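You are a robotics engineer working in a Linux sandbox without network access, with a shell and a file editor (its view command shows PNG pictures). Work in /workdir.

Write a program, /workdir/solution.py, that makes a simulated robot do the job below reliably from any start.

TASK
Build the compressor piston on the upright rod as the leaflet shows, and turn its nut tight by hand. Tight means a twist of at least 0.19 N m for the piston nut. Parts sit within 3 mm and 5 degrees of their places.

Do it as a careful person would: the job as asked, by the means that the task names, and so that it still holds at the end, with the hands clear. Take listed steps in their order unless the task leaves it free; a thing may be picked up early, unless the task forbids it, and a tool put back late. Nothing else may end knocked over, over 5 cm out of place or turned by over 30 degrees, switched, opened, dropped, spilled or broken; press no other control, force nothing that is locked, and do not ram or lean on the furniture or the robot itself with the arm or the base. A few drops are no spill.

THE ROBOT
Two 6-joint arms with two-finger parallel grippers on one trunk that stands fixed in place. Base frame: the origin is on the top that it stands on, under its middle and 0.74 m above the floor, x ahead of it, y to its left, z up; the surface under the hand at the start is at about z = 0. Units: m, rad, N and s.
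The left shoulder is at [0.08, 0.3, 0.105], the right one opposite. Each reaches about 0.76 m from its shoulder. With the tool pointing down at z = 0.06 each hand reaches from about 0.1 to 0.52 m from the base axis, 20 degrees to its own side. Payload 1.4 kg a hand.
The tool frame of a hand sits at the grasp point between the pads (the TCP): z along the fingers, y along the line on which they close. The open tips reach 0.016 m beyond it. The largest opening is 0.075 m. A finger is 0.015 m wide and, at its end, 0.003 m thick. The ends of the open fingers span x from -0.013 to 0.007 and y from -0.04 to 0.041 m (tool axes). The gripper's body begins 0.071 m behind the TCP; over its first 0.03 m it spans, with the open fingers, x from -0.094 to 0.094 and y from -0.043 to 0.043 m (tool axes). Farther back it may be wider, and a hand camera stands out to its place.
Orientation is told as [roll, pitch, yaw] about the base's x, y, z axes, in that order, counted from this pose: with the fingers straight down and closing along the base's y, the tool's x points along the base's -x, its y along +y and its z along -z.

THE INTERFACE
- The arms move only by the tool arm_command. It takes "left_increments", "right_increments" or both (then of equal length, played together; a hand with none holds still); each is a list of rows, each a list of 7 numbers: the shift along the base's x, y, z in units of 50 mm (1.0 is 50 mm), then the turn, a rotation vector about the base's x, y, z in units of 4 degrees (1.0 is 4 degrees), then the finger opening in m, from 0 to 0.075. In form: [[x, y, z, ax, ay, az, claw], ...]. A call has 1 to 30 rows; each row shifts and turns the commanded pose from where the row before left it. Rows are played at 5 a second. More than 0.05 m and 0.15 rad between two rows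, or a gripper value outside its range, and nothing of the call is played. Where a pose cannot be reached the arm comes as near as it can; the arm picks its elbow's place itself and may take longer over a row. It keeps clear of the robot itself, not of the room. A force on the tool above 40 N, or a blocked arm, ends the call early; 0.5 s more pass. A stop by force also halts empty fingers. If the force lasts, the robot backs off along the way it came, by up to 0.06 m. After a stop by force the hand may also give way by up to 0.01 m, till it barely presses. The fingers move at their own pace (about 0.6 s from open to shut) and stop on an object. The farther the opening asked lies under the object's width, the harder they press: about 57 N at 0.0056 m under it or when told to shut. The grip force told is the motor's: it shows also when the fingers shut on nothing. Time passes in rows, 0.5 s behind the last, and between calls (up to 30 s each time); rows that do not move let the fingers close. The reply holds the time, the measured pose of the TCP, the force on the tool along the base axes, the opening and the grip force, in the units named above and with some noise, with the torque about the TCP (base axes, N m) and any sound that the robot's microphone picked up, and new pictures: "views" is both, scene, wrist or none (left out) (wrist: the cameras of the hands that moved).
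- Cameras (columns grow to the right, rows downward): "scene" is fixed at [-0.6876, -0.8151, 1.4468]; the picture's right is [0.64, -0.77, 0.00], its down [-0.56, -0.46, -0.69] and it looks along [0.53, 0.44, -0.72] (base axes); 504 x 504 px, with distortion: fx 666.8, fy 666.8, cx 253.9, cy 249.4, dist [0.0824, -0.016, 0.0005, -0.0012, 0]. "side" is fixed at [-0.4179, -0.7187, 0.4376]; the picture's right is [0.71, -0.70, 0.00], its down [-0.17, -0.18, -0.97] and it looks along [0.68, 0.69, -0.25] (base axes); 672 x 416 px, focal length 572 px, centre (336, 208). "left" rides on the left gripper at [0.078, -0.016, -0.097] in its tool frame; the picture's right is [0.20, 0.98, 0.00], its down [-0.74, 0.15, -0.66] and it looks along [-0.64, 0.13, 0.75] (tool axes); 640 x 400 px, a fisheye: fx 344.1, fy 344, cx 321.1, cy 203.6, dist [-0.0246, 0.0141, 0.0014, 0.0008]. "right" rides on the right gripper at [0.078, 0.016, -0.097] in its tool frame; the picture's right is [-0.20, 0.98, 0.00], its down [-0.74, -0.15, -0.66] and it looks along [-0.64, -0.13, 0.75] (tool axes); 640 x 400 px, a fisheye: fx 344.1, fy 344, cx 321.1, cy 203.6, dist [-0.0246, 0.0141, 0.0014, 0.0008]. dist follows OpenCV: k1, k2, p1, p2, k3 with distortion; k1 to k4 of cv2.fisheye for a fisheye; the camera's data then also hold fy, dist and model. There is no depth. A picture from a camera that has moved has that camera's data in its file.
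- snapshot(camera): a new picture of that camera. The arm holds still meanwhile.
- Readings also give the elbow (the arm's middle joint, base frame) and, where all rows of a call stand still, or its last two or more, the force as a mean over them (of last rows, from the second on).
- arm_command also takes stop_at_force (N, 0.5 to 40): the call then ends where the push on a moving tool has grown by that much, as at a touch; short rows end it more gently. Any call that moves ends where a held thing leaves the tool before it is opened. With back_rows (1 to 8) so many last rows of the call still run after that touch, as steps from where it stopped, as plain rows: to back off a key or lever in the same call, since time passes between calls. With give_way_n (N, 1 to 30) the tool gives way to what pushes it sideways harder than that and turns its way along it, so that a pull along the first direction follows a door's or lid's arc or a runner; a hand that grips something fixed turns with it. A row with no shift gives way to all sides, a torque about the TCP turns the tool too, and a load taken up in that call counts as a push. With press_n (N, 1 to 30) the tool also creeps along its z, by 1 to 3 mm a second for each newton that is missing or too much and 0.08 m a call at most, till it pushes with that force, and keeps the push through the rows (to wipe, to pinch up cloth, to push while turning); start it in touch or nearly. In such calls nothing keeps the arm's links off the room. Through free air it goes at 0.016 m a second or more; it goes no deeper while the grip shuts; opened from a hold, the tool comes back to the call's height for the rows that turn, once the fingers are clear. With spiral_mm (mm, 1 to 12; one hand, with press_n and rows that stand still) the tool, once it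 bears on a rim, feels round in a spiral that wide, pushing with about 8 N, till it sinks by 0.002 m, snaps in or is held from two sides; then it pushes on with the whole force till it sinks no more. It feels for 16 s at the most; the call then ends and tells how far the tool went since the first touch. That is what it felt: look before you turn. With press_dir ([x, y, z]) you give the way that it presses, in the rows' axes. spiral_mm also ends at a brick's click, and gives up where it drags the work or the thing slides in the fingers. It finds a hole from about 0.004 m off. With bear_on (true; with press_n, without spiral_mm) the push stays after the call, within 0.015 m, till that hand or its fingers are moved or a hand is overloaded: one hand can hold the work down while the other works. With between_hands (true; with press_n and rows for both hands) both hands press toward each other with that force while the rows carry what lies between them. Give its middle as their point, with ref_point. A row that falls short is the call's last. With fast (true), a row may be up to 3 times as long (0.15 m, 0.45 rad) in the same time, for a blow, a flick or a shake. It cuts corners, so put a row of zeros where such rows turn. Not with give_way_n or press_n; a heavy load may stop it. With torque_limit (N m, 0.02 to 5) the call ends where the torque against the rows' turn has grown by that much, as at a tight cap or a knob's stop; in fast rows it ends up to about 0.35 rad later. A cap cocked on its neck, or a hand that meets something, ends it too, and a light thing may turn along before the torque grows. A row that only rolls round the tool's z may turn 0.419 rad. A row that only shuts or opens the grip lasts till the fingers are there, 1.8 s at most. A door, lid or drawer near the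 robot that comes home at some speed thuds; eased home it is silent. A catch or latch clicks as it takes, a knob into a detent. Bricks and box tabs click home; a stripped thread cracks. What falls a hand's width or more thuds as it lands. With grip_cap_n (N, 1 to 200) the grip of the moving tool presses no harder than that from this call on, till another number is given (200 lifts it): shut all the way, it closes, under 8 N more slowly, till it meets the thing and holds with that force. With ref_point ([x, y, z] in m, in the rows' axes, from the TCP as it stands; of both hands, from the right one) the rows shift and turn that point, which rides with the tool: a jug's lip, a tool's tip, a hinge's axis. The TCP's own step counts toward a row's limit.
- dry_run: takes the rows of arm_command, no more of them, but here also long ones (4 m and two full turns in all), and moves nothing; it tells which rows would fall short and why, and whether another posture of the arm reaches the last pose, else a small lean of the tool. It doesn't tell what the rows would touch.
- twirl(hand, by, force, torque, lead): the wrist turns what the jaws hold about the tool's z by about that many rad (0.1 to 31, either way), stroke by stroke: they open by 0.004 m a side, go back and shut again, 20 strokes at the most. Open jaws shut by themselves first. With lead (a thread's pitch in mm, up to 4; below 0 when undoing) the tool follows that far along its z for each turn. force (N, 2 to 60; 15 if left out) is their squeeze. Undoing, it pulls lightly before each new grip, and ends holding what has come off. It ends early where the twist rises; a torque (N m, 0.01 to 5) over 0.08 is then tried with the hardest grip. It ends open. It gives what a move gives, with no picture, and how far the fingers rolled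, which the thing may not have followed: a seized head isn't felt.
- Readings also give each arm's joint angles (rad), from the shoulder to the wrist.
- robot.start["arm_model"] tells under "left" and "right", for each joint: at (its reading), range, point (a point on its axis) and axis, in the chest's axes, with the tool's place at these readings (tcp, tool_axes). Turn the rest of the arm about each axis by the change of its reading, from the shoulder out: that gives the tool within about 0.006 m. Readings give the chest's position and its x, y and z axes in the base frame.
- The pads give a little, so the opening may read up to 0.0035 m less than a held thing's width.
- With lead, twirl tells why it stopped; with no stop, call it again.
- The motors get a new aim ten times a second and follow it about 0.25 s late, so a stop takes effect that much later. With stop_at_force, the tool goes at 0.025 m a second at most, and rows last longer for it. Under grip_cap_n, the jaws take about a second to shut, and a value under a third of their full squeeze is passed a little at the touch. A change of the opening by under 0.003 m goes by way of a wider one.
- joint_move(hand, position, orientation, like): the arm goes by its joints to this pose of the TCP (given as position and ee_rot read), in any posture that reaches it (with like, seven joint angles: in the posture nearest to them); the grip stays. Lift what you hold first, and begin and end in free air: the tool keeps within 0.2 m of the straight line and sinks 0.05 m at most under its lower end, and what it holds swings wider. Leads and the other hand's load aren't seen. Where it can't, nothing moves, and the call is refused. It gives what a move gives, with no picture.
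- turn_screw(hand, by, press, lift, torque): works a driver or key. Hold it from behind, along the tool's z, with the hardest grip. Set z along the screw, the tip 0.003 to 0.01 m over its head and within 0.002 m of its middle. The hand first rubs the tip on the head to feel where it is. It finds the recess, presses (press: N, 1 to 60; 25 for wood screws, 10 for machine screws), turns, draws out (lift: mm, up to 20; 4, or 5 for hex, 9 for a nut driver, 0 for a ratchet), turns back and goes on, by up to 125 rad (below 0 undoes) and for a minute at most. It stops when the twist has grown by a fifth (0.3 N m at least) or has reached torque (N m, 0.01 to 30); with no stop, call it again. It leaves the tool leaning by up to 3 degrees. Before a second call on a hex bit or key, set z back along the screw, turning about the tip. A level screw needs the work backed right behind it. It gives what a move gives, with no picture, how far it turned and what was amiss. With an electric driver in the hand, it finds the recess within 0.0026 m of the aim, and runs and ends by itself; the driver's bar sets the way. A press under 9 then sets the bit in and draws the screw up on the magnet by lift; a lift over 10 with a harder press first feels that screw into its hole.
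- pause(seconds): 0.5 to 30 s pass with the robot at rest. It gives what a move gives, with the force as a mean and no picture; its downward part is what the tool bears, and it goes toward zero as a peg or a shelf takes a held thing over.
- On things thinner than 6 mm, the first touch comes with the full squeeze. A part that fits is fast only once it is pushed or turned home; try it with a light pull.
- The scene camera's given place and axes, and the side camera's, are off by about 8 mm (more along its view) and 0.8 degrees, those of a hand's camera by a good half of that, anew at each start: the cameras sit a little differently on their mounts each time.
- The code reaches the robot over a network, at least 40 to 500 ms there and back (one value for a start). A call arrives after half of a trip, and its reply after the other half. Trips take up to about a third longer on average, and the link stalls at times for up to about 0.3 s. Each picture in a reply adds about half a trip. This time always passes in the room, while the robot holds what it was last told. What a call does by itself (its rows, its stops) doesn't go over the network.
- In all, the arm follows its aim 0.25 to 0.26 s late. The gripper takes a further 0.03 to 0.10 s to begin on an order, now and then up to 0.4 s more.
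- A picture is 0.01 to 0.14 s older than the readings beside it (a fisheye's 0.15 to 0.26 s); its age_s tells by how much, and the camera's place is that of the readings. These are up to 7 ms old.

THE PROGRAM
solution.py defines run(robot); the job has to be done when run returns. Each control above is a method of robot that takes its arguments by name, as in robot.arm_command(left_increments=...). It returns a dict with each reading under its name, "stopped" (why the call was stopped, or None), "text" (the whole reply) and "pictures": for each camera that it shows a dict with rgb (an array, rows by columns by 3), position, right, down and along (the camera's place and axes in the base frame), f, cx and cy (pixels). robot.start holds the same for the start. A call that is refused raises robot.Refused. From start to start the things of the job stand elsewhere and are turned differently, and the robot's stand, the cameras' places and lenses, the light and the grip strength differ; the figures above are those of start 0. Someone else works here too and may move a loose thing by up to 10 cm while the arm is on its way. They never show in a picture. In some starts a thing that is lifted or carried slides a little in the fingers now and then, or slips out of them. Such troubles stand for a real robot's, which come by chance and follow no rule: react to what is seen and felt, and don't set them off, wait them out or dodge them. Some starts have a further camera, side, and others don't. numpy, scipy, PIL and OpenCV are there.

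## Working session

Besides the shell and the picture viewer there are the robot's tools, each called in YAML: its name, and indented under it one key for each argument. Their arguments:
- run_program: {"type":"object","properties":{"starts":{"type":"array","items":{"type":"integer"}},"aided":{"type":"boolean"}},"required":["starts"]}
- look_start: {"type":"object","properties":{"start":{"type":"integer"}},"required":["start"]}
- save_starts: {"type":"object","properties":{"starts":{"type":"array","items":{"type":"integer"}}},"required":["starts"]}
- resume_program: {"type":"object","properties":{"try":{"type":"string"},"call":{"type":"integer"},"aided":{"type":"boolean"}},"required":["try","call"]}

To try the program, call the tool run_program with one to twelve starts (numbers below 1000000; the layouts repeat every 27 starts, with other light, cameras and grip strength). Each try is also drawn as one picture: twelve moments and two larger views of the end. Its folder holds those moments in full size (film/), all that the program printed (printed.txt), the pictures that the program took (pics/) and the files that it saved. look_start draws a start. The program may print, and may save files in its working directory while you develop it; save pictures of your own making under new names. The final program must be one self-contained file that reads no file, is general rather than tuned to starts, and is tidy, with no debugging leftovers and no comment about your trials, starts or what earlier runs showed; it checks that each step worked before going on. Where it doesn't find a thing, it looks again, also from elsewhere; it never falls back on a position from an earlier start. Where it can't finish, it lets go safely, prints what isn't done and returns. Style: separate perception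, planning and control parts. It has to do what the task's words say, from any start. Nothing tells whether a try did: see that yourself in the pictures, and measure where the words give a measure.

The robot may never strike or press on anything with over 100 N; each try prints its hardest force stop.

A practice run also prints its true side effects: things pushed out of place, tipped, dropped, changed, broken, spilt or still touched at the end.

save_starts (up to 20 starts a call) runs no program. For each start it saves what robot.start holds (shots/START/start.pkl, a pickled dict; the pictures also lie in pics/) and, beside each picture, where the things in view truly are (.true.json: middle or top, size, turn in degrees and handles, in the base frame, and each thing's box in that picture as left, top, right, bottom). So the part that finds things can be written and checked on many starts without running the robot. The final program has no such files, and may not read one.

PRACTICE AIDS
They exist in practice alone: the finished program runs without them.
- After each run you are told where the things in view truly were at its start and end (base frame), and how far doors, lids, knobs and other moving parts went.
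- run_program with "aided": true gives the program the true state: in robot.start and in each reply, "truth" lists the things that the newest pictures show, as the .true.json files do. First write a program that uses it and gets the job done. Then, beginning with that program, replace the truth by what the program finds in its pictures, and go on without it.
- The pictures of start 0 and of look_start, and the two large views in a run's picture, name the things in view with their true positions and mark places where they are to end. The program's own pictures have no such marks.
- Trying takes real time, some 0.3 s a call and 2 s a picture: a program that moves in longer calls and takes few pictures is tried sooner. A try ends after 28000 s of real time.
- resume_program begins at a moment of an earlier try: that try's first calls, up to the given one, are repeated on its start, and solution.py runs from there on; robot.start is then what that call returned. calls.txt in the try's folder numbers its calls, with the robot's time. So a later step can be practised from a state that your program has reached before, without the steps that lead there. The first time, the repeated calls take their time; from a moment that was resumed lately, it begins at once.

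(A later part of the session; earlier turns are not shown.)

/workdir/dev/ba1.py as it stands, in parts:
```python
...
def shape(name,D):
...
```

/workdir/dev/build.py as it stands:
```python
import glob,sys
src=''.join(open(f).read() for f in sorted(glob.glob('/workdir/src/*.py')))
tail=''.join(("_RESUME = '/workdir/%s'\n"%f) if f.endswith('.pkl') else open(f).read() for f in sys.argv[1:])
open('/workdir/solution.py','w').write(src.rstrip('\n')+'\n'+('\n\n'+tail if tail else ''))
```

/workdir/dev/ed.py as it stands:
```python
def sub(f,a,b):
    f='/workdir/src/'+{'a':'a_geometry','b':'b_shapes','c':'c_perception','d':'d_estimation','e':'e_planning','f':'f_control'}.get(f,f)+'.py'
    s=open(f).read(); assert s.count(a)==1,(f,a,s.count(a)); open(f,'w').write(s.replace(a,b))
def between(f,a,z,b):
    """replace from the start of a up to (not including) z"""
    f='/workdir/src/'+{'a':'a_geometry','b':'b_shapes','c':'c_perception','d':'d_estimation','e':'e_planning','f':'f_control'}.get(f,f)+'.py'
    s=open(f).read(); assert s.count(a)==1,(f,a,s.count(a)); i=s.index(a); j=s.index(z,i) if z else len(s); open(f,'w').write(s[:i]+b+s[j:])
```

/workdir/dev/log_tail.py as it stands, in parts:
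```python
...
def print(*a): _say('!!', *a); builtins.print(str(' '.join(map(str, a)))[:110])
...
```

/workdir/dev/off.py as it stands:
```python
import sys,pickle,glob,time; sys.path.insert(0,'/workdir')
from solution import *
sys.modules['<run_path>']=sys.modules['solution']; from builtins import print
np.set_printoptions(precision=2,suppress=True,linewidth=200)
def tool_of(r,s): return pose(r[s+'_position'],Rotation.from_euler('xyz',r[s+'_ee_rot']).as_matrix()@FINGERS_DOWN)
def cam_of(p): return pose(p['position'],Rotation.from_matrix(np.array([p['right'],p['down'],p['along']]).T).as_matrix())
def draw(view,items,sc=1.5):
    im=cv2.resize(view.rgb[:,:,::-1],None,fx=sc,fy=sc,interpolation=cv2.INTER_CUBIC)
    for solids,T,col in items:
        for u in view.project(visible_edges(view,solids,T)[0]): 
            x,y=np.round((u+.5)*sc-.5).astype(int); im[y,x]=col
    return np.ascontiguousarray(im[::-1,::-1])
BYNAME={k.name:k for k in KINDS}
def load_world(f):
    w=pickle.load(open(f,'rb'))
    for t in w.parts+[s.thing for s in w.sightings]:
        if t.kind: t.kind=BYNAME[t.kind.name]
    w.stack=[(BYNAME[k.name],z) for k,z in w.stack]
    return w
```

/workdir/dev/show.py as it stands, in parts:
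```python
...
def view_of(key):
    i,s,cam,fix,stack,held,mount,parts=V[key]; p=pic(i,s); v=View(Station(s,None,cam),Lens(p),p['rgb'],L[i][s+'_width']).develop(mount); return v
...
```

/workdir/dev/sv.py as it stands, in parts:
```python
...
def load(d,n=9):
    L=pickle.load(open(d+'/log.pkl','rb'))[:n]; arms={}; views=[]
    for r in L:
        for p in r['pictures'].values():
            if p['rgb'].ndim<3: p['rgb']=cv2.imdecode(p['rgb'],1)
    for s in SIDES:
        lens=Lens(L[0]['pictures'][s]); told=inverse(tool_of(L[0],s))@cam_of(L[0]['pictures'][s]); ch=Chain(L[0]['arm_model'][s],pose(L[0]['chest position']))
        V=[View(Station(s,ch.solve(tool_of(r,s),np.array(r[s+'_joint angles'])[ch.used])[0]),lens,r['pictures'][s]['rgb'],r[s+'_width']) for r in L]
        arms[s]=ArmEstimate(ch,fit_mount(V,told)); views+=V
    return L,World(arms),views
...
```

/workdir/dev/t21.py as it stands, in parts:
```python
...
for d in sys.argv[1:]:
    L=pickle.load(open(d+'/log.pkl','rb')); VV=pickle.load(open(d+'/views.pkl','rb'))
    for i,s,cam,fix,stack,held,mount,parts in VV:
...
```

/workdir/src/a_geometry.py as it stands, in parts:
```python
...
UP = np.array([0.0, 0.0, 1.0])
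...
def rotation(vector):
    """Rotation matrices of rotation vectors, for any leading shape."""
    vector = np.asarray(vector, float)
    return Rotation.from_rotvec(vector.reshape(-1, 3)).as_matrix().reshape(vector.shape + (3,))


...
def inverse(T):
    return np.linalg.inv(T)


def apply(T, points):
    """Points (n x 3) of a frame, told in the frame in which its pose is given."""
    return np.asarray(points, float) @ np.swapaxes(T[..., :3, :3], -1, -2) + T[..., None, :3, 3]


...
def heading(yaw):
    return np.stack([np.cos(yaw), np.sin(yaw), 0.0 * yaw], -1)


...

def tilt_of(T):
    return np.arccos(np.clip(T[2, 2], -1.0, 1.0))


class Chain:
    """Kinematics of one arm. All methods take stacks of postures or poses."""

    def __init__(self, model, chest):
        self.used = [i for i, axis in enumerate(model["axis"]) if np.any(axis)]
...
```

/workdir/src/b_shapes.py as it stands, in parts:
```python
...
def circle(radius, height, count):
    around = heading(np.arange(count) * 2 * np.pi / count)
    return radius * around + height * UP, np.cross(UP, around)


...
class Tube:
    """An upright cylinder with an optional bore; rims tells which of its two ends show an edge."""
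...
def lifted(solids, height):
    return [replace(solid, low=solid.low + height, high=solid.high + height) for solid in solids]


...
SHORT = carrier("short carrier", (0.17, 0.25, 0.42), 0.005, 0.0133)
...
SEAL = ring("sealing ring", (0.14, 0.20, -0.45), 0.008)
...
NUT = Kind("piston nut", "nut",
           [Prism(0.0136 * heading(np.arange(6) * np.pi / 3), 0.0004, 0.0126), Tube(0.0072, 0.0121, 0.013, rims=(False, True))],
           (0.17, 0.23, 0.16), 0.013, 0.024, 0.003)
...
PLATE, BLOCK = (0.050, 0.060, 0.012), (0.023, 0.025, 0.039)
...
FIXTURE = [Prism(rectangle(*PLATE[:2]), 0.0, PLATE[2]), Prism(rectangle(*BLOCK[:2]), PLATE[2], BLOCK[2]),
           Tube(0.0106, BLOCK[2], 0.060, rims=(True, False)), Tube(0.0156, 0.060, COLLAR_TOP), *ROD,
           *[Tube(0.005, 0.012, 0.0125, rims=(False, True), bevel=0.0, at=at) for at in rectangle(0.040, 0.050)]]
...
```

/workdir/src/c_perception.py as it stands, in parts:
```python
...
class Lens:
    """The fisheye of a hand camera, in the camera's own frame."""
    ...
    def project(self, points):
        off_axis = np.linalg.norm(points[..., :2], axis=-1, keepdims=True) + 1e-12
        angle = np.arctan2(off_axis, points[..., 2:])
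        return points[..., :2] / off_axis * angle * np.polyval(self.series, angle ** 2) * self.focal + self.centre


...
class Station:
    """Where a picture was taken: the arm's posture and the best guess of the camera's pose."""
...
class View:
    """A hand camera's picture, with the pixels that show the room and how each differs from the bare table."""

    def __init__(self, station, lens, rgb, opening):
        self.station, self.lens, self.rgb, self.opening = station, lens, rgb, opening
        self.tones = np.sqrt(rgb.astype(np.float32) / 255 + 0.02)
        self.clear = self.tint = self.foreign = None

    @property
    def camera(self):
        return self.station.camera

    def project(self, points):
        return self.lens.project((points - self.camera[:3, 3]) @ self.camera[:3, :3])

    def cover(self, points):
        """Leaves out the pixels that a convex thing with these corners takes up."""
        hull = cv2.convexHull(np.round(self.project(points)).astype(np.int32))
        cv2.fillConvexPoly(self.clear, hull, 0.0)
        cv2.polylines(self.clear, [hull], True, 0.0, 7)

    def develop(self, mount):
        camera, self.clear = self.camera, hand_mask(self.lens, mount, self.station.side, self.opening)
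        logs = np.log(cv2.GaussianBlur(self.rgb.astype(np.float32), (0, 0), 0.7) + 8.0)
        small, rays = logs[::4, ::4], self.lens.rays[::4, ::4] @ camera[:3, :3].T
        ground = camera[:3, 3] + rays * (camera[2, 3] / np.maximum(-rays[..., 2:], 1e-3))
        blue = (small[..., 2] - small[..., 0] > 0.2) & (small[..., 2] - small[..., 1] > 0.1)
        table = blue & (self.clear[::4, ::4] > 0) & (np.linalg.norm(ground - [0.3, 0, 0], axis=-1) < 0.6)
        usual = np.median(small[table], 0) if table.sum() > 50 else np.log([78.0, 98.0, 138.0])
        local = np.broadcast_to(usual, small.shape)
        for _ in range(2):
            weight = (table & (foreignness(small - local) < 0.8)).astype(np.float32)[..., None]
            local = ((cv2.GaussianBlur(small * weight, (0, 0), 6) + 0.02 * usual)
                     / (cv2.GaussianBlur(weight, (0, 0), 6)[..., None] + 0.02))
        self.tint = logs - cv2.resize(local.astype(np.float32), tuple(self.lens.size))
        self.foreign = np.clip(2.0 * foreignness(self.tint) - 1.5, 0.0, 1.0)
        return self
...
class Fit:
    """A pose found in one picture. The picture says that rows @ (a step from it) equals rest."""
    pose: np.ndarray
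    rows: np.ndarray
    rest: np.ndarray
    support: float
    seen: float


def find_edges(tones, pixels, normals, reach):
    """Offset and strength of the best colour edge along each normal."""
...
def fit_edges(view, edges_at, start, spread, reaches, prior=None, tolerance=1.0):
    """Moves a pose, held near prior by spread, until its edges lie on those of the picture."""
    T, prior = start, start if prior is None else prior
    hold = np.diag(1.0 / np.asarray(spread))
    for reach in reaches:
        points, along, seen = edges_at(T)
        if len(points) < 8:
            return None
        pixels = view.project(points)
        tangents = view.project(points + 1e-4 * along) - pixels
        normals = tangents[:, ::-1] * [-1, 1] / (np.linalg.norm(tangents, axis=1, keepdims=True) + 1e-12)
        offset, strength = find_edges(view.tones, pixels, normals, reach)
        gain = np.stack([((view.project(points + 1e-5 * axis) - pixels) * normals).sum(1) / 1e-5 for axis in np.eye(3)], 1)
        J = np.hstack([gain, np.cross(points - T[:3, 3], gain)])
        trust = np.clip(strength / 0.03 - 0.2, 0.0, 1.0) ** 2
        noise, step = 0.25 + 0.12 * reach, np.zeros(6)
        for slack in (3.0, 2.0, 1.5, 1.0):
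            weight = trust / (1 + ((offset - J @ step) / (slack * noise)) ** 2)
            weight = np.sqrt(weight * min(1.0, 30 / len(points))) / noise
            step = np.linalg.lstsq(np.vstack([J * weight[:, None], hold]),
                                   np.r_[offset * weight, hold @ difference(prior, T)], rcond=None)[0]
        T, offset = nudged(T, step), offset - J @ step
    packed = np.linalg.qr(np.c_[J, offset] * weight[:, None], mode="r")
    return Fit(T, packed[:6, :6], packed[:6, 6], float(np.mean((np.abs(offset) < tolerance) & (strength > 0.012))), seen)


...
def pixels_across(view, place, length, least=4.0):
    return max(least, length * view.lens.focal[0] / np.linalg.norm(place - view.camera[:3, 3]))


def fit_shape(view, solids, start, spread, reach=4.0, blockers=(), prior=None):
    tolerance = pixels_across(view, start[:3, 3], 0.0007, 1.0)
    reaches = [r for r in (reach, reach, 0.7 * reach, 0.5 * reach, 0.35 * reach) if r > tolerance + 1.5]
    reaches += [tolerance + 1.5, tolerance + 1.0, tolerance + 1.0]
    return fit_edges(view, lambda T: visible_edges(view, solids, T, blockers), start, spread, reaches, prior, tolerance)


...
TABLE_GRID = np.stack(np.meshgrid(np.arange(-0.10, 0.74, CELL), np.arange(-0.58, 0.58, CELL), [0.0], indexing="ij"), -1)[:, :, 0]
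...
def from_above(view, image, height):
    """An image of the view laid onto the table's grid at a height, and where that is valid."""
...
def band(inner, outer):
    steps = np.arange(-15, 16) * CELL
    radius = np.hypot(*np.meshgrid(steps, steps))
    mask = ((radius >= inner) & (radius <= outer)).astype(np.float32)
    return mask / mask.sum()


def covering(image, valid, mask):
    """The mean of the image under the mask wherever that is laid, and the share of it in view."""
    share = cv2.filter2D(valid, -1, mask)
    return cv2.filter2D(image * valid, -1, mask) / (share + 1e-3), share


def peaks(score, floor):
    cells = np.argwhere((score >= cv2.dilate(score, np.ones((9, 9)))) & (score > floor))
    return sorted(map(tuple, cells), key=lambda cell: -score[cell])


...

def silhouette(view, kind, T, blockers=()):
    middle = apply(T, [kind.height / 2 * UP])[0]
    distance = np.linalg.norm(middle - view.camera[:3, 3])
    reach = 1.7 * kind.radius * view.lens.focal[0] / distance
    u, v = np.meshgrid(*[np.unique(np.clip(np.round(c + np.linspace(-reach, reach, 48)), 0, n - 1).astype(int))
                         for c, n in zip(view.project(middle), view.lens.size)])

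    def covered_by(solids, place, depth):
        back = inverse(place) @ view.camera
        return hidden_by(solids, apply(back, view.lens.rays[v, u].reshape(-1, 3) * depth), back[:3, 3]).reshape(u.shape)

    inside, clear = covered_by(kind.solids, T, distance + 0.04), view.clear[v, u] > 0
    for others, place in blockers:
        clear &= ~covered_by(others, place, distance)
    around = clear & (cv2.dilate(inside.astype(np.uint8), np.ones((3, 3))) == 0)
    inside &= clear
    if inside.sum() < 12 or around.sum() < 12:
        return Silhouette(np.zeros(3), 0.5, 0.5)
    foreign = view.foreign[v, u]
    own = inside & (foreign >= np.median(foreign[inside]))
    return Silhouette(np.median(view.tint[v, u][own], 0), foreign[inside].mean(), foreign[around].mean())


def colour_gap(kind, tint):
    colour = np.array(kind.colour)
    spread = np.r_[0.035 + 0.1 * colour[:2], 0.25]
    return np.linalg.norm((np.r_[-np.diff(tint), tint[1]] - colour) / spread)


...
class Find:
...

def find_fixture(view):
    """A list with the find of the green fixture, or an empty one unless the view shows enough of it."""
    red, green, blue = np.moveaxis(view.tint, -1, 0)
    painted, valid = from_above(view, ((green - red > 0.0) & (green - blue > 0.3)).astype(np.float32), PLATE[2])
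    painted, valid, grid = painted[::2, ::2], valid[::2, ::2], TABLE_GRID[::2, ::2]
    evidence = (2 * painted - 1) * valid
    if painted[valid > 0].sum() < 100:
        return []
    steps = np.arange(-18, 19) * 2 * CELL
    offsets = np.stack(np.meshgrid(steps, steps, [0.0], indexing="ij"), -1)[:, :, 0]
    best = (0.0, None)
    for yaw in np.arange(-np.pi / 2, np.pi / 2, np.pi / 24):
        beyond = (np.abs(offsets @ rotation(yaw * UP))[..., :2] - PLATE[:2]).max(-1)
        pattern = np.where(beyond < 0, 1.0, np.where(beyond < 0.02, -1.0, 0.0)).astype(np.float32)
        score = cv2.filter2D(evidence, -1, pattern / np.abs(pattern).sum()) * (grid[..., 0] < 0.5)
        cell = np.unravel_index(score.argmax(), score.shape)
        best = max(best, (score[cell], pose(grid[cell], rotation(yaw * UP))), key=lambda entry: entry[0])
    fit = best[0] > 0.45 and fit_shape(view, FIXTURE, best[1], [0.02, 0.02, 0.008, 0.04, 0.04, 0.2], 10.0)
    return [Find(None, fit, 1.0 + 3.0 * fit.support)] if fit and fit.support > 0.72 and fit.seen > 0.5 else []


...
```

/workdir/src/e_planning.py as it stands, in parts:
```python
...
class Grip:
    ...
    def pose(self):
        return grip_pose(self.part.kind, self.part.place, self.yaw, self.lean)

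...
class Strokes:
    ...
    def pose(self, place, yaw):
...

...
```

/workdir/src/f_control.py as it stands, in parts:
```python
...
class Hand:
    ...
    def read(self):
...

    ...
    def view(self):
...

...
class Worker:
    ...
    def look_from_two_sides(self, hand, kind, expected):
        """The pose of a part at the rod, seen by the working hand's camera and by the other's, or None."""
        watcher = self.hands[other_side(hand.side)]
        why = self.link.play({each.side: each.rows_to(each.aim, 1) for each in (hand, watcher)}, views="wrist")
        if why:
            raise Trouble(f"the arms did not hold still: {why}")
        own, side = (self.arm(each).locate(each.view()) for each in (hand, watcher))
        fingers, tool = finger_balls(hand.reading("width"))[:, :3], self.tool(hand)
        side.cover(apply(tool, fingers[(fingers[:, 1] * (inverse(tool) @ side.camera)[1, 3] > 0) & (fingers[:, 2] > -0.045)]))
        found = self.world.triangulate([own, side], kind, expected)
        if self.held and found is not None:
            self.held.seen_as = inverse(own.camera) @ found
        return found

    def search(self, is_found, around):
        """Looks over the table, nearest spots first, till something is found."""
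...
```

View /workdir/dev/t.png

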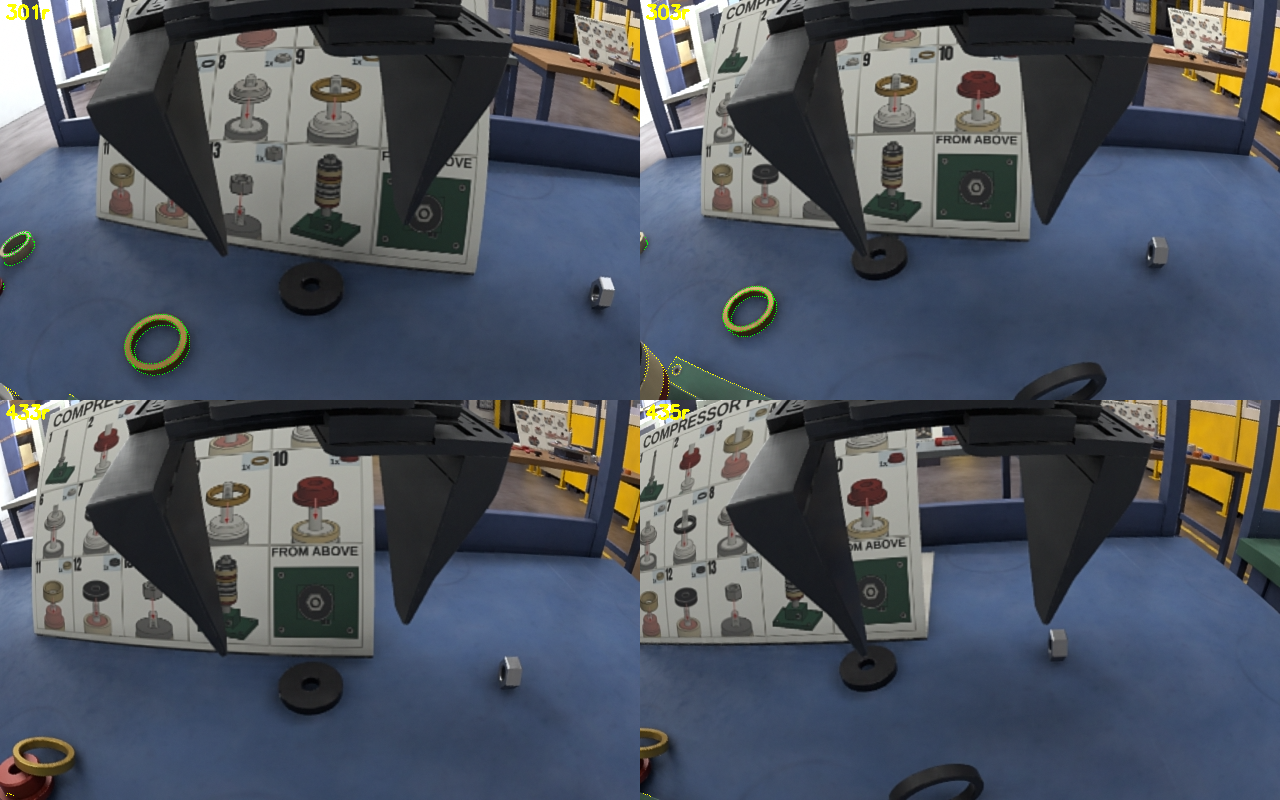

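```bash
cd /workdir && export OMP_NUM_THREADS=1 && PYTHONPATH=dev python - <<'E'
from ed import *
sub('b','''    @property
    def radius(self):
        return 0.014 if self.form == "nut" else self.solids[0].radius
''','''    @property
    def radius(self):
        return 0.014 if self.form == "nut" else self.solids[0].radius

    @property
    def is_carrier(self):
        return self.grip_width < self.radius * 1.7 and self.form == "disc"

    @property
    def rims(self):
        """Points on the circles that bound the part."""
        tubes = self.solids if self.is_carrier else [Tube(self.radius, 0.0, self.height)]
        return np.vstack([circle(tube.radius, height, 12)[0] for tube in tubes for height in (tube.low, tube.high)])

    def middle(self, T):
        return T[..., :3, 3] + self.height / 2 * T[..., :3, 2]

    def way_up(self, T):
        """The same pose; for a part with two like faces, told with the upper one as its top."""
        return T if self.is_carrier or T[2, 2] >= 0.0 else T @ pose(self.height * UP, np.diag([1.0, -1.0, -1.0]))
''')
sub('a','''def tilt_of(T):
    return np.arccos(np.clip(T[2, 2], -1.0, 1.0))
''','''def tilt_of(T):
    return np.arccos(np.clip(T[..., 2, 2], -1.0, 1.0))


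def tipped(tilt, toward):
    """Axes whose z leans from the vertical by an angle toward a heading."""
    return rotation(np.asarray(tilt)[..., None] * heading(toward + np.pi / 2))
''')
sub('c','''    def cover(self, points):
        """Leaves out the pixels that a convex thing with these corners takes up."""
        hull = cv2.convexHull(np.round(self.project(points)).astype(np.int32))
        cv2.fillConvexPoly(self.clear, hull, 0.0)
        cv2.polylines(self.clear, [hull], True, 0.0, 7)
''','''    def blank(self, image, points):
        """Sets the pixels to zero that a convex thing with these corners takes up."""
        hull = cv2.convexHull(np.round(self.project(points)).astype(np.int32))
        cv2.fillConvexPoly(image, hull, 0.0)
        cv2.polylines(image, [hull], True, 0.0, 7)
''')
sub('f','side.cover(apply(','side.blank(side.clear, apply(')
sub('c','''    support: float
    seen: float

''','''    support: float
    seen: float
    points: int

''')
sub('c','''    return Fit(T, packed[:6, :6], packed[:6, 6], float(np.mean((np.abs(offset) < tolerance) & (strength > 0.012))), seen)''',
'''    support = np.mean((np.abs(offset) < tolerance) & (strength > 0.012))
    return Fit(T, packed[:6, :6], packed[:6, 6], support, seen, len(points))''')
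sub('c','''def silhouette(view, kind, T, blockers=()):
    middle = apply(T, [kind.height / 2 * UP])[0]
''','''def silhouette(view, kind, T, blockers=(), foreign=None):
    middle = kind.middle(T)
''')
sub('c','''    foreign = view.foreign[v, u]
''','''    foreign = (view.foreign if foreign is None else foreign)[v, u]
''')
sub('c','''def colour_gap(kind, tint):
    colour = np.array(kind.colour)
    spread = np.r_[0.035 + 0.1 * colour[:2], 0.25]
    return np.linalg.norm((np.r_[-np.diff(tint), tint[1]] - colour) / spread)
''','''def colour_gap(kind, tint, shading=0.25):
    colour = np.array(kind.colour)
    spread = np.r_[0.035 + 0.1 * colour[:2], shading]
    return np.linalg.norm((np.concatenate([-np.diff(tint), tint[..., 1:2]], -1) - colour) / spread, axis=-1)
''')
sub('c','''    red, green, blue = np.moveaxis(view.tint, -1, 0)
    painted, valid = from_above(view, ((green - red > 0.0) & (green - blue > 0.3)).astype(np.float32), PLATE[2])
''','''    painted, valid = from_above(view, green_paint(view), PLATE[2])
''')
sub('c','''def find_fixture(view):''','''def green_paint(view):
    red, green, blue = np.moveaxis(view.tint, -1, 0)
    return ((green - red > 0.0) & (green - blue > 0.3)).astype(np.float32)


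def find_fixture(view):''')
open('/workdir/src/c_perception.py','a').write('''


# ---- Finding a part that has fallen and may lie in any way ----

def unexplained(view, kind, shapes):
    """Marks the pixels that may show a part of this kind rather than the table, the fixture or a known shape."""
    marks = view.foreign * (1.0 - green_paint(view)) * (colour_gap(kind, view.tint, 0.6) < 6.0) * view.clear
    for solids, place in shapes:
        for tube in solids:
            if isinstance(tube, Tube):
                rims = [circle(tube.radius, height, 12)[0] + tube.at for height in (tube.low, tube.high)]
                view.blank(marks, apply(place, np.vstack(rims)))
    return marks


def fallen_poses(view, kind, marks):
    """For each lone patch of marks, the poses in which a part that lies there might show as that patch."""
    level, eye = 0.012, view.camera[:3, 3]
    image, valid = from_above(view, marks, level)
    body, share = covering(image, valid, band(0.0, kind.radius + 0.003))
    score = body - covering(image, valid, band(kind.radius + 0.012, kind.radius + 0.02))[0]
    tilts = np.arange(0.0, 3.2 if kind.is_carrier else 1.6, np.pi / 8)
    axes = np.vstack([tipped(tilt, np.linspace(0, 2 * np.pi, 1 + int(13 * abs(np.sin(tilt))), endpoint=False)) for tilt in tilts])
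    if kind is NUT:
        axes = np.vstack([axes, axes @ rotation(np.pi / 6 * UP)])
    depths = -apply(pose(np.zeros(3), axes), kind.rims - kind.height / 2 * UP)[..., 2].min(1)
    for cell in peaks(score * (share > 0.6), 0.15)[:3]:
        near = np.linalg.norm(TABLE_GRID - TABLE_GRID[cell], axis=-1) < kind.radius + 0.012
        patch = TABLE_GRID[near & (image > 0.5), :2].astype(np.float32)
        centre = np.r_[cv2.minEnclosingCircle(patch)[0], level]
        middles = eye + np.outer((depths + 0.003 - eye[2]) / (level - eye[2]), centre - eye)
        yield pose(middles - kind.height / 2 * axes[..., 2], axes)


def find_stray(view, kind, starts, marks, blockers):
    """The best find of a part from a set of poses to start from, or None."""
    reach = pixels_across(view, starts[0][:3, 3], 0.004)
    fits = [fit_shape(view, kind.solids, start, [0.008] * 3 + [0.25] * 3, reach, blockers) for start in starts]
    finds = []
    for fit in sorted((fit for fit in fits if fit and fit.seen > 0.5), key=lambda fit: -fit.support)[:8]:
        outline = silhouette(view, kind, fit.pose, blockers, marks)
        if fit.support > 0.7 and outline.inside > 0.55 and colour_gap(kind, outline.tint, 0.6) < 4.0:
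            finds.append(Find(kind, fit, 3.0 * fit.support + outline.contrast + 0.5 * np.log(fit.points)))
    return max(finds, key=lambda find: find.score, default=None)
''')
E
python dev/build.py; cat > dev/t28.py <<'E'
from off import *
import re
def pic(L,i,s): p=dict(L[i]['pictures'][s]); p['rgb']=cv2.imdecode(p['rgb'],1); return p
for d in sys.argv[1:]:
    L=pickle.load(open(d+'/log.pkl','rb')); VV=pickle.load(open(d+'/views.pkl','rb')); ims=[]
    for line in open(d+'/dev.txt'):
        if not line.startswith('DROP') or 'found' in line or 'None' in line: continue
        kind=BYNAME[line[5:].split(' |')[0]]; a,b=map(int,line.split()[-2:]); m=re.search(r'array\(\[(.*?)\]\), (\d+)',line); c=np.array(eval(m[1]))/1000
        if c[2]>0.06 or c[2]<0: continue
        print(d[-6:],kind.name,c*1000,m[2])
        for i,s,cam,fix,stack,held,mount,parts in VV:
            if not a<=i<=b: continue
            p=pic(L,i,s); v=View(Station(s,None,cam),Lens(p),p['rgb'],L[i][s+'_width']).develop(mount); t0=time.time()
            built=[(FIXTURE+[x for k,z in stack for x in lifted(BYNAME[k].solids,z)],fix)]
            marks=unexplained(v,kind,built+[([Tube(BYNAME[k].radius,0,BYNAME[k].height)],T) for k,T in parts]); items=[]; out=[]
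            for starts in fallen_poses(v,kind,marks):
                f=find_stray(v,kind,starts,marks,built+[(BYNAME[k].solids,T) for k,T in parts if np.linalg.norm(T[:3,3]-starts[0][:3,3])<0.07])
                if f:
                    o=silhouette(v,kind,f.fit.pose,built,marks)
                    out.append('%s t%.0f sup %.2f in %.2f ar %.2f'%(np.round((apply(inverse(fix),[kind.middle(f.fit.pose)])[0]-c)*1000).astype(int),np.degrees(tilt_of(f.fit.pose)),f.fit.support,o.inside,o.around)); items.append((kind.solids,f.fit.pose,(0,255,0)))
                else: out.append('-')
            print('   ',i,'%.0fs'%(time.time()-t0),*out,flush=True)
            u=(v.lens.size-v.project(apply(fix,[c])[0]))*2; x,y=int(np.clip(u[0],100,1180)),int(np.clip(u[1],90,710))
            ims.append(cv2.putText(np.ascontiguousarray(draw(v,items,2.0)[y-90:y+90,x-100:x+100]),str(i),(5,18),0,.6,(0,255,255),2))
    while len(ims)%8: ims.append(ims[0]*0)
    cv2.imwrite('dev/t_%s.png'%d[-1],np.vstack([np.hstack(ims[i:i+8]) for i in range(0,len(ims),8)]))
E
python dev/t28.py runs/016_start3 > /tmp/a.txt 2>&1 & python dev/t28.py runs/016_start4 runs/016_start7 > /tmp/b.txt 2>&1; wait; cat /tmp/a.txt /tmp/b.txt
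```

```text
start3 sealing ring [  57.7 -230.6   14. ] 156
    59 6s - - [184 264  -3] t29 sup 0.79 in 1.00 ar 0.41
    61 7s - - [175 107   9] t41 sup 0.73 in 0.94 ar 0.34
    63 6s [162 129   8] t36 sup 0.82 in 1.00 ar 0.34 - -
start3 piston nut [ 204.2 -324.4   12. ] 90
    123 15s [114 204  -2] t102 sup 0.71 in 1.00 ar 0.32 - -
    125 18s [ 67 176  22] t94 sup 0.71 in 1.00 ar 0.15 [ 37 135   7] t99 sup 0.75 in 0.87 ar 0.46 [ 99 139  -5] t82 sup 0.74 in 1.00 ar 0.67
    127 13s [123 218   0] t25 sup 0.75 in 0.99 ar 0.30 [ 91 196   5] t63 sup 0.77 in 1.00 ar 0.25 [ 39 127   3] t103 sup 0.77 in 1.00 ar 0.49
start3 short carrier [-73.   58.2  13. ] 15
    193 14s [1 5 1] t17 sup 0.82 in 0.95 ar 0.01 [287  67   5] t22 sup 0.85 in 0.89 ar 0.47 -
    195 15s [2 5 2] t15 sup 0.86 in 0.99 ar 0.01 - -
    197 13s [0 4 2] t17 sup 0.97 in 0.99 ar 0.01 - -
start3 end plate [200.2 -78.5   5. ] 0
    301 5s - - -
    303 4s - [-1  3  6] t8 sup 0.71 in 0.95 ar 0.21 -
start3 tall carrier [59.8 41.1 18. ] 21
    374 8s - [2 5 0] t20 sup 0.80 in 0.79 ar 0.00 -
    376 9s - - [2 5 0] t20 sup 0.86 in 0.88 ar 0.00
    379 7s - - -
start3 breaker ring [89.7 32.  18. ] 36
    396 5s [2 4 0] t36 sup 0.97 in 1.00 ar 0.00 - -
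    398 5s - - [2 5 0] t36 sup 0.96 in 1.00 ar 0.00
    401 4s - - -
start3 end plate [ 201.6 -160.7    5. ] 0
    433 5s [3 6 0] t1 sup 0.92 in 1.00 ar 0.27 - [ 40 115  18] t40 sup 0.79 in 1.00 ar 0.44
    435 4s [3 5 0] t1 sup 0.94 in 0.99 ar 0.24 [113  26  14] t24 sup 0.78 in 0.99 ar 0.36 -
start4 short carrier [ 73.1 -90.8  11. ] 11
    338 13s [-12   6   1] t13 sup 0.85 in 0.72 ar 0.01 - -
    340 12s - - -
    342 10s - - -
start4 rider band [ 85.2 -33.1  13. ] 165
    359 11s [-13   6   1] t15 sup 0.94 in 1.00 ar 0.17 - -
    362 10s - [ 147 -160    4] t34 sup 0.85 in 1.00 ar 0.18 [ 147 -188    5] t34 sup 0.80 in 1.00 ar 0.15
    365 6s - [ 130 -209   11] t23 sup 0.88 in 1.00 ar 0.26 -
start4 tall carrier [-52.2  14.1  17. ] 156
    382 15s - - -
    384 16s - - -
    386 12s - - -
start4 piston nut [ 56.5 -67.9  21. ] 13
    404 11s - - -
    406 9s - [ 12  18 -33] t70 sup 0.72 in 0.94 ar 0.69 [179 -89  -9] t28 sup 0.73 in 1.00 ar 0.36
    408 9s - [ 141 -180   13] t31 sup 0.80 in 1.00 ar 0.35 [ 242 -188    0] t79 sup 0.77 in 0.92 ar 0.16
start4 short carrier [ 66.2 -24.1  20. ] 4
    439 9s - - -
    441 9s - - [ 149 -170    4] t39 sup 0.88 in 0.99 ar 0.10
    444 9s - [ 143 -223    5] t25 sup 0.70 in 1.00 ar 0.24 -
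start7 tall carrier [ -57.7 -260.6   10. ] 180
    60 6s - -
    62 5s - -
    64 6s - -
start7 piston nut [ 97.9 -50.5  12. ] 90
    119 9s [ 91 -77  19] t37 sup 0.73 in 1.00 ar 0.32 [ 167 -122    8] t61 sup 0.76 in 1.00 ar 0.35 [ 200 -151    2] t81 sup 0.74 in 1.00 ar 0.40
    121 11s [ 108 -110   10] t55 sup 0.76 in 1.00 ar 0.07 - -
    123 11s - [ 77 -84  24] t32 sup 0.72 in 1.00 ar 0.36 [ 187 -108   11] t63 sup 0.78 in 1.00 ar 0.23
start7 breaker ring [ 36.1 127.6  14. ] 11
    282 6s [  60 -292    8] t24 sup 0.83 in 0.79 ar 0.16 - -
    284 7s - - -
    286 7s - - -
```

```bash
cd /workdir && python - <<'E'
import cv2,numpy as np
cv2.imwrite('dev/t.png',np.vstack([cv2.imread('dev/t_%s.png'%k) for k in '347']))
E
```

```text
(no output)
```

View /workdir/dev/t.png

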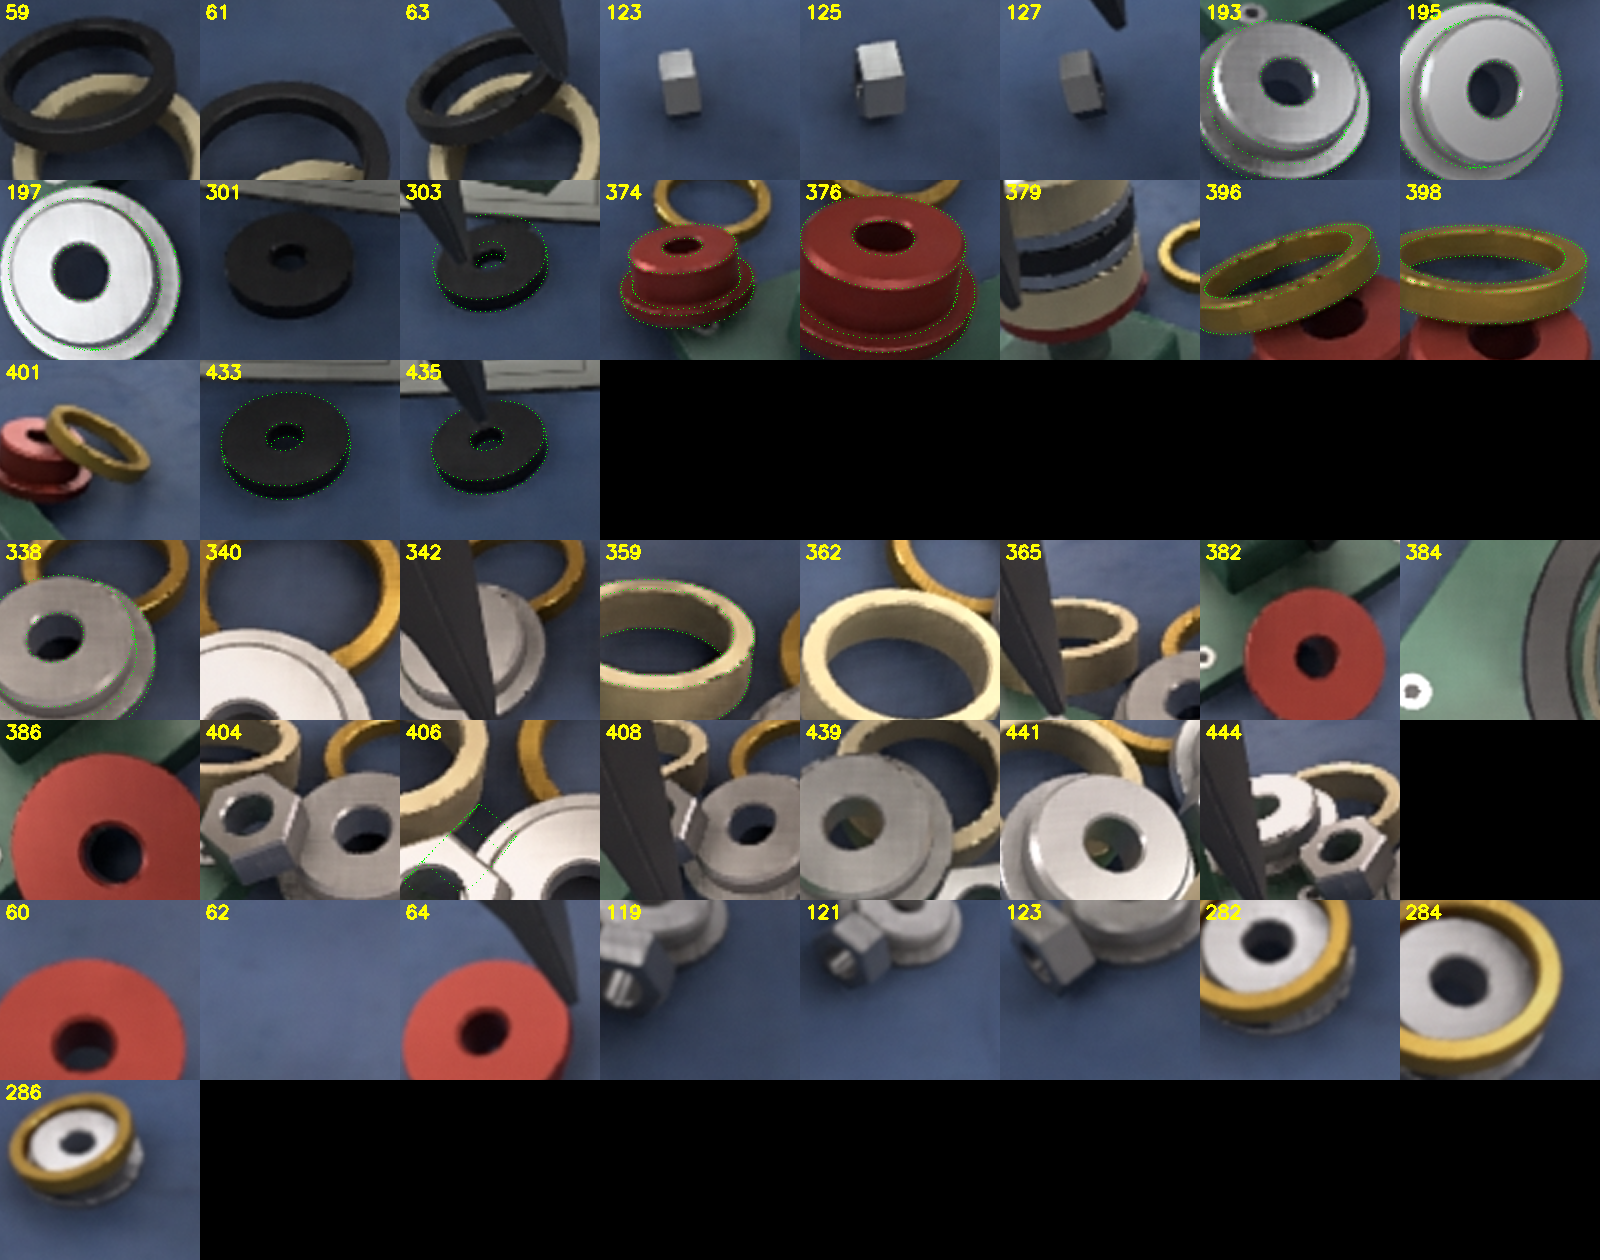

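```bash
cd /workdir && export OMP_NUM_THREADS=1 && PYTHONPATH=dev python - <<'E'
from ed import *
between('c','def unexplained(view, kind, shapes):','''    tilts = np.arange(0.0, 3.2''','''def unexplained(view, kind, known):
    """Marks the pixels that may show a part of this kind, and those that show anything unknown.

    Known lists the points round each known thing with the kind whose colour it has.
    """
    gap, unknown = colour_gap(kind, view.tint, 0.5), view.foreign * (1.0 - green_paint(view)) * view.clear
    marks = unknown * (gap < 5.0)
    for points, other in known:
        outside = np.ones_like(marks)
        view.blank(outside, points)
        inside = outside == 0.0
        marks[inside] *= gap[inside] < colour_gap(other, view.tint[inside], 0.5) - 1.0
        unknown *= outside
    return marks, unknown


def fallen_poses(view, kind, marks, unknown):
    """For each lone patch of marks, the poses in which a part that lies there might show as that patch."""
    level, eye = 0.012, view.camera[:3, 3]
    image, valid = from_above(view, marks, level)
    body, share = covering(image, valid, band(0.0, kind.radius + 0.003))
    clutter = covering(from_above(view, unknown, level)[0], valid, band(kind.radius + 0.008, kind.radius + 0.019))[0]
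    score = (body - 0.7 * clutter) * (clutter < 0.5) * (share > 0.6)
''')
sub('c','for cell in peaks(score * (share > 0.6), 0.15)[:3]:','for cell in peaks(score, 0.15)[:3]:')
sub('c','near & (image > 0.5), :2]','near & (image > 0.5 * image[near].max()), :2]')
E
python dev/build.py; python - <<'E'
s=open('dev/t28.py').read()
s=s.replace("marks=unexplained(v,kind,built+[([Tube(BYNAME[k].radius,0,BYNAME[k].height)],T) for k,T in parts]);",
"known=[(apply(T,BYNAME[k].rims),BYNAME[k]) for k,T in parts+[(k,fix@pose(z*UP)) for k,z in stack]]+[(apply(fix,np.vstack([circle(t.radius,z,8)[0]+t.at for z in (t.low,t.high)])),SHORT) for t in FIXTURE[2:]]; marks,unk=unexplained(v,kind,known);")
s=s.replace("fallen_poses(v,kind,marks)","fallen_poses(v,kind,marks,unk)").replace("else: out.append('-')","else: out.append('-%s %s'%(np.round((apply(inverse(fix),[kind.middle(starts[0])])[0]-c)[:2]*1000).astype(int),DBG))")
s=s.replace("import re","""import re,solution
DBG=[]; _s=solution.silhouette
def sil(view,kind,T,b=(),f=None):
    o=_s(view,kind,T,b,f)
    if f is not None and not DBG and FITS: x=max((x for x in FITS if x and x.seen>0.5),key=lambda x:x.support); DBG.append('t%.0f sup%.2f in%.2f gap%.1f'%(np.degrees(tilt_of(x.pose)),x.support,o.inside,colour_gap(kind,o.tint,0.6)))
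    return o
solution.silhouette=sil; FITS=[]; _f=solution.fit_shape
def fs(*a): FITS.append(_f(*a)); return FITS[-1]
solution.fit_shape=fs""").replace("                f=find_stray(","                DBG.clear(); FITS.clear()\n                f=find_stray(")
open('dev/t28.py','w').write(s)
E
python dev/t28.py runs/016_start3 > /tmp/a.txt 2>&1 & python dev/t28.py runs/016_start4 runs/016_start7 > /tmp/b.txt 2>&1; wait; cat /tmp/a.txt /tmp/b.txt | sed 's/  */ /g'
```

```text
start3 sealing ring [ 57.7 -230.6 14. ] 156
 59 8s -[188 56] ['t44 sup0.57 in1.00 gap2.9'] [184 264 -3] t29 sup 0.79 in 1.00 ar 0.39 [188 361 -6] t33 sup 0.88 in 1.00 ar 0.45
 61 9s -[253 82] ['t51 sup0.52 in0.82 gap2.2'] -[205 296] ['t43 sup0.49 in0.90 gap3.3'] -[200 114] ['t47 sup0.42 in0.74 gap3.2']
 63 9s [162 129 8] t36 sup 0.82 in 1.00 ar 0.37 -[-2 5] ['t65 sup0.54 in0.56 gap0.6'] -[195 212] ['t20 sup0.57 in1.00 gap2.5']
start3 piston nut [ 204.2 -324.4 12. ] 90
 123 16s [114 204 -2] t102 sup 0.71 in 1.00 ar 0.32 [ 93 193 0] t42 sup 0.74 in 1.00 ar 0.30 -[ 44 135] ['t59 sup0.68 in0.94 gap1.6']
 125 12s [ 89 187 9] t88 sup 0.70 in 1.00 ar 0.30 [ 37 135 7] t99 sup 0.75 in 0.87 ar 0.46 [ 86 134 16] t97 sup 0.80 in 1.00 ar 0.62
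 127 9s [123 218 0] t25 sup 0.75 in 0.99 ar 0.30 [ 91 196 5] t63 sup 0.77 in 1.00 ar 0.25 [ 39 127 3] t103 sup 0.77 in 1.00 ar 0.49
start3 short carrier [-73. 58.2 13. ] 15
 193 9s [1 5 1] t17 sup 0.82 in 0.95 ar 0.00 [292 65 3] t22 sup 0.80 in 0.87 ar 0.42 [291 78 3] t22 sup 0.79 in 0.89 ar 0.44
 195 9s [2 5 2] t15 sup 0.86 in 0.99 ar 0.00 -[310 1] ['t27 sup0.55 in0.71 gap1.8'] -[334 151] ['t95 sup0.67 in0.91 gap0.5']
 197 10s [0 4 2] t17 sup 0.97 in 0.99 ar 0.01 -[-195 -274] ['t167 sup0.33 in0.95 gap1.4'] [-175 -357 16] t88 sup 0.70 in 0.91 ar 0.54
start3 end plate [200.2 -78.5 5. ] 0
 301 5s -[5 3] ['t10 sup0.66 in1.00 gap0.6'] -[110 -90] ['t61 sup0.55 in0.86 gap1.6'] -[ 194 -136] ['t62 sup0.54 in0.90 gap1.8']
 303 5s -[6 3] ['t8 sup0.69 in0.92 gap0.5'] -[124 -68] ['t44 sup0.51 in0.80 gap0.8'] -[33 17] ['t42 sup0.67 in0.97 gap2.2']
start3 tall carrier [59.8 41.1 18. ] 21
 374 4s [2 5 0] t20 sup 0.80 in 0.99 ar 0.00
 376 5s [2 5 0] t20 sup 0.86 in 1.00 ar 0.00
 379 0s
start3 breaker ring [89.7 32. 18. ] 36
 396 4s -[-157 -288] [] -[ 155 -103] ['t20 sup0.75 in0.88 gap4.6'] -[ 161 -175] ['t26 sup0.66 in0.98 gap4.7']
 398 7s -[ 165 -215] ['t31 sup0.81 in0.84 gap4.7'] [2 5 0] t36 sup 0.96 in 1.00 ar 0.00 -[177 138] ['t31 sup0.68 in0.89 gap3.7']
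 401 5s -[ 163 -145] ['t38 sup0.78 in0.95 gap4.6'] -[ 234 -115] ['t41 sup0.39 in0.79 gap4.6'] -[-162 37] ['t2 sup0.56 in0.42 gap5.6']
start3 end plate [ 201.6 -160.7 5. ] 0
 433 5s -[7 6] ['t11 sup0.67 in0.84 gap0.6'] -[122 14] ['t89 sup0.51 in0.78 gap1.0'] [ 40 115 18] t40 sup 0.79 in 1.00 ar 0.44
 435 5s [3 5 0] t1 sup 0.94 in 0.93 ar 0.24 [113 26 14] t24 sup 0.78 in 0.99 ar 0.36 -[63 55] ['t11 sup0.63 in1.00 gap2.3']
start4 short carrier [ 73.1 -90.8 11. ] 11
 338 19s [-12 6 1] t13 sup 0.84 in 0.97 ar 0.02 -[ 172 -169] ['t40 sup0.51 in0.82 gap0.5'] -[ 255 -106] ['t95 sup0.60 in1.00 gap1.1']
 340 17s -[ 252 -193] ['t43 sup0.62 in0.86 gap1.6'] -[173 -29] ['t32 sup0.60 in1.00 gap1.4'] -[ 174 -119] ['t32 sup0.60 in1.00 gap1.1']
 342 13s -[170 -20] ['t26 sup0.56 in1.00 gap1.4'] -[167 -41] ['t27 sup0.61 in1.00 gap1.3'] -[ 183 -187] ['t45 sup0.51 in0.82 gap0.9']
start4 rider band [ 85.2 -33.1 13. ] 165
 359 7s [-13 6 1] t15 sup 0.94 in 1.00 ar 0.20 -[-16 -50] ['t19 sup0.60 in0.52 gap2.8'] -[ 245 -168] ['t22 sup0.64 in0.91 gap2.1']
 362 6s -[155 141] ['t36 sup0.62 in1.00 gap1.9'] -[-20 -44] ['t69 sup0.54 in0.70 gap3.2'] [ 149 -163 3] t34 sup 0.85 in 1.00 ar 0.17
 365 6s [-22 -50 -1] t35 sup 0.72 in 0.64 ar 0.21 [ 132 -218 10] t23 sup 0.80 in 1.00 ar 0.21 -[-12 1] ['t40 sup0.55 in0.91 gap1.0']
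start4 tall carrier [-52.2 14.1 17. ] 156
 382 4s -[-10 0] ['t39 sup0.51 in0.99 gap1.1']
 384 0s
 386 4s -[-10 8] ['t24 sup0.49 in0.99 gap1.1']
start4 piston nut [ 56.5 -67.9 21. ] 13
 404 11s -[ 266 -130] ['t84 sup0.65 in1.00 gap1.6'] -[ 0 -20] ['t72 sup0.65 in0.87 gap0.7'] [152 165 -1] t106 sup 0.85 in 0.99 ar 0.46
 406 12s [ 4 -21 2] t85 sup 0.71 in 1.00 ar 0.52 -[-12 314] ['t125 sup0.57 in0.87 gap1.0'] [ 12 18 -33] t70 sup 0.72 in 0.94 ar 0.75
 408 10s -[ -2 -23] ['t63 sup0.67 in0.96 gap1.0'] [ 149 -187 9] t31 sup 0.78 in 1.00 ar 0.36 [ 142 -167 13] t31 sup 0.81 in 1.00 ar 0.26
start4 short carrier [ 66.2 -24.1 20. ] 4
 439 12s -[ 2 -51] ['t67 sup0.54 in0.98 gap1.0'] -[ 12 124] ['t48 sup0.52 in0.99 gap2.8'] -[-3 2] ['t27 sup0.59 in0.93 gap0.4']
 441 10s -[171 132] ['t147 sup0.52 in0.95 gap0.8'] -[ -18 -231] ['t134 sup0.53 in0.78 gap2.5'] [ 150 -174 4] t39 sup 0.88 in 0.99 ar 0.09
 444 10s [ -5 -61 -8] t13 sup 0.77 in 0.96 ar 0.18 -[17 3] ['t119 sup0.52 in0.82 gap0.4'] [ 143 -223 5] t25 sup 0.70 in 1.00 ar 0.24
start7 tall carrier [ -57.7 -260.6 10. ] 180
 60 6s -[-19 1] ['t129 sup0.51 in0.97 gap1.2'] -[ 62 369] ['t45 sup0.37 in0.67 gap1.2']
 62 2s -[ 40 349] []
 64 4s -[-19 1] ['t125 sup0.49 in0.86 gap1.2']
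start7 piston nut [ 97.9 -50.5 12. ] 90
 119 8s [ 91 -77 19] t37 sup 0.73 in 1.00 ar 0.32 [ 167 -122 7] t62 sup 0.71 in 1.00 ar 0.35 [ 92 -31 21] t38 sup 0.82 in 1.00 ar 0.20
 121 9s [ 108 -110 10] t55 sup 0.76 in 1.00 ar 0.07 [ 268 -135 10] t21 sup 0.72 in 1.00 ar 0.84 -[127 -40] ['t113 sup0.62 in0.98 gap1.9']
 123 8s -[ 124 -121] ['t32 sup0.69 in1.00 gap1.4'] [ 187 -108 11] t63 sup 0.78 in 1.00 ar 0.23 [ 86 -70 20] t27 sup 0.79 in 1.00 ar 0.29
start7 breaker ring [ 36.1 127.6 14. ] 11
 282 5s -[ 65 -311] ['t21 sup0.65 in0.86 gap2.6'] -[ 24 -329] [] [18 9 0] t11 sup 0.89 in 0.93 ar 0.00
 284 6s -[ 199 -258] ['t25 sup0.48 in1.00 gap4.6'] -[231 82] ['t41 sup0.40 in0.94 gap4.1'] [18 9 1] t11 sup 0.88 in 0.93 ar 0.00
 286 5s -[ 142 -251] ['t59 sup0.55 in0.60 gap4.4'] -[226 74] ['t36 sup0.58 in0.99 gap4.1'] -[26 6] ['t17 sup0.70 in0.70 gap0.9']
```

```bash
cd /workdir && export OMP_NUM_THREADS=1 && cat > dev/t29.py <<'E'
from show import *
ims=[]
for key in sys.argv[2:]:
    v=view_of(key); marks,unk=unexplained(v,SEAL,[])
    ims.append(np.hstack([v.rgb[::-1,::-1,::-1],(np.dstack([marks,green_paint(v),v.foreign])[::-1,::-1]*255).astype(np.uint8)]))
cv2.imwrite('dev/t.png',np.vstack(ims))
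E
python dev/t29.py runs/016_start3 59r 123r
```

```text
(no output)
```

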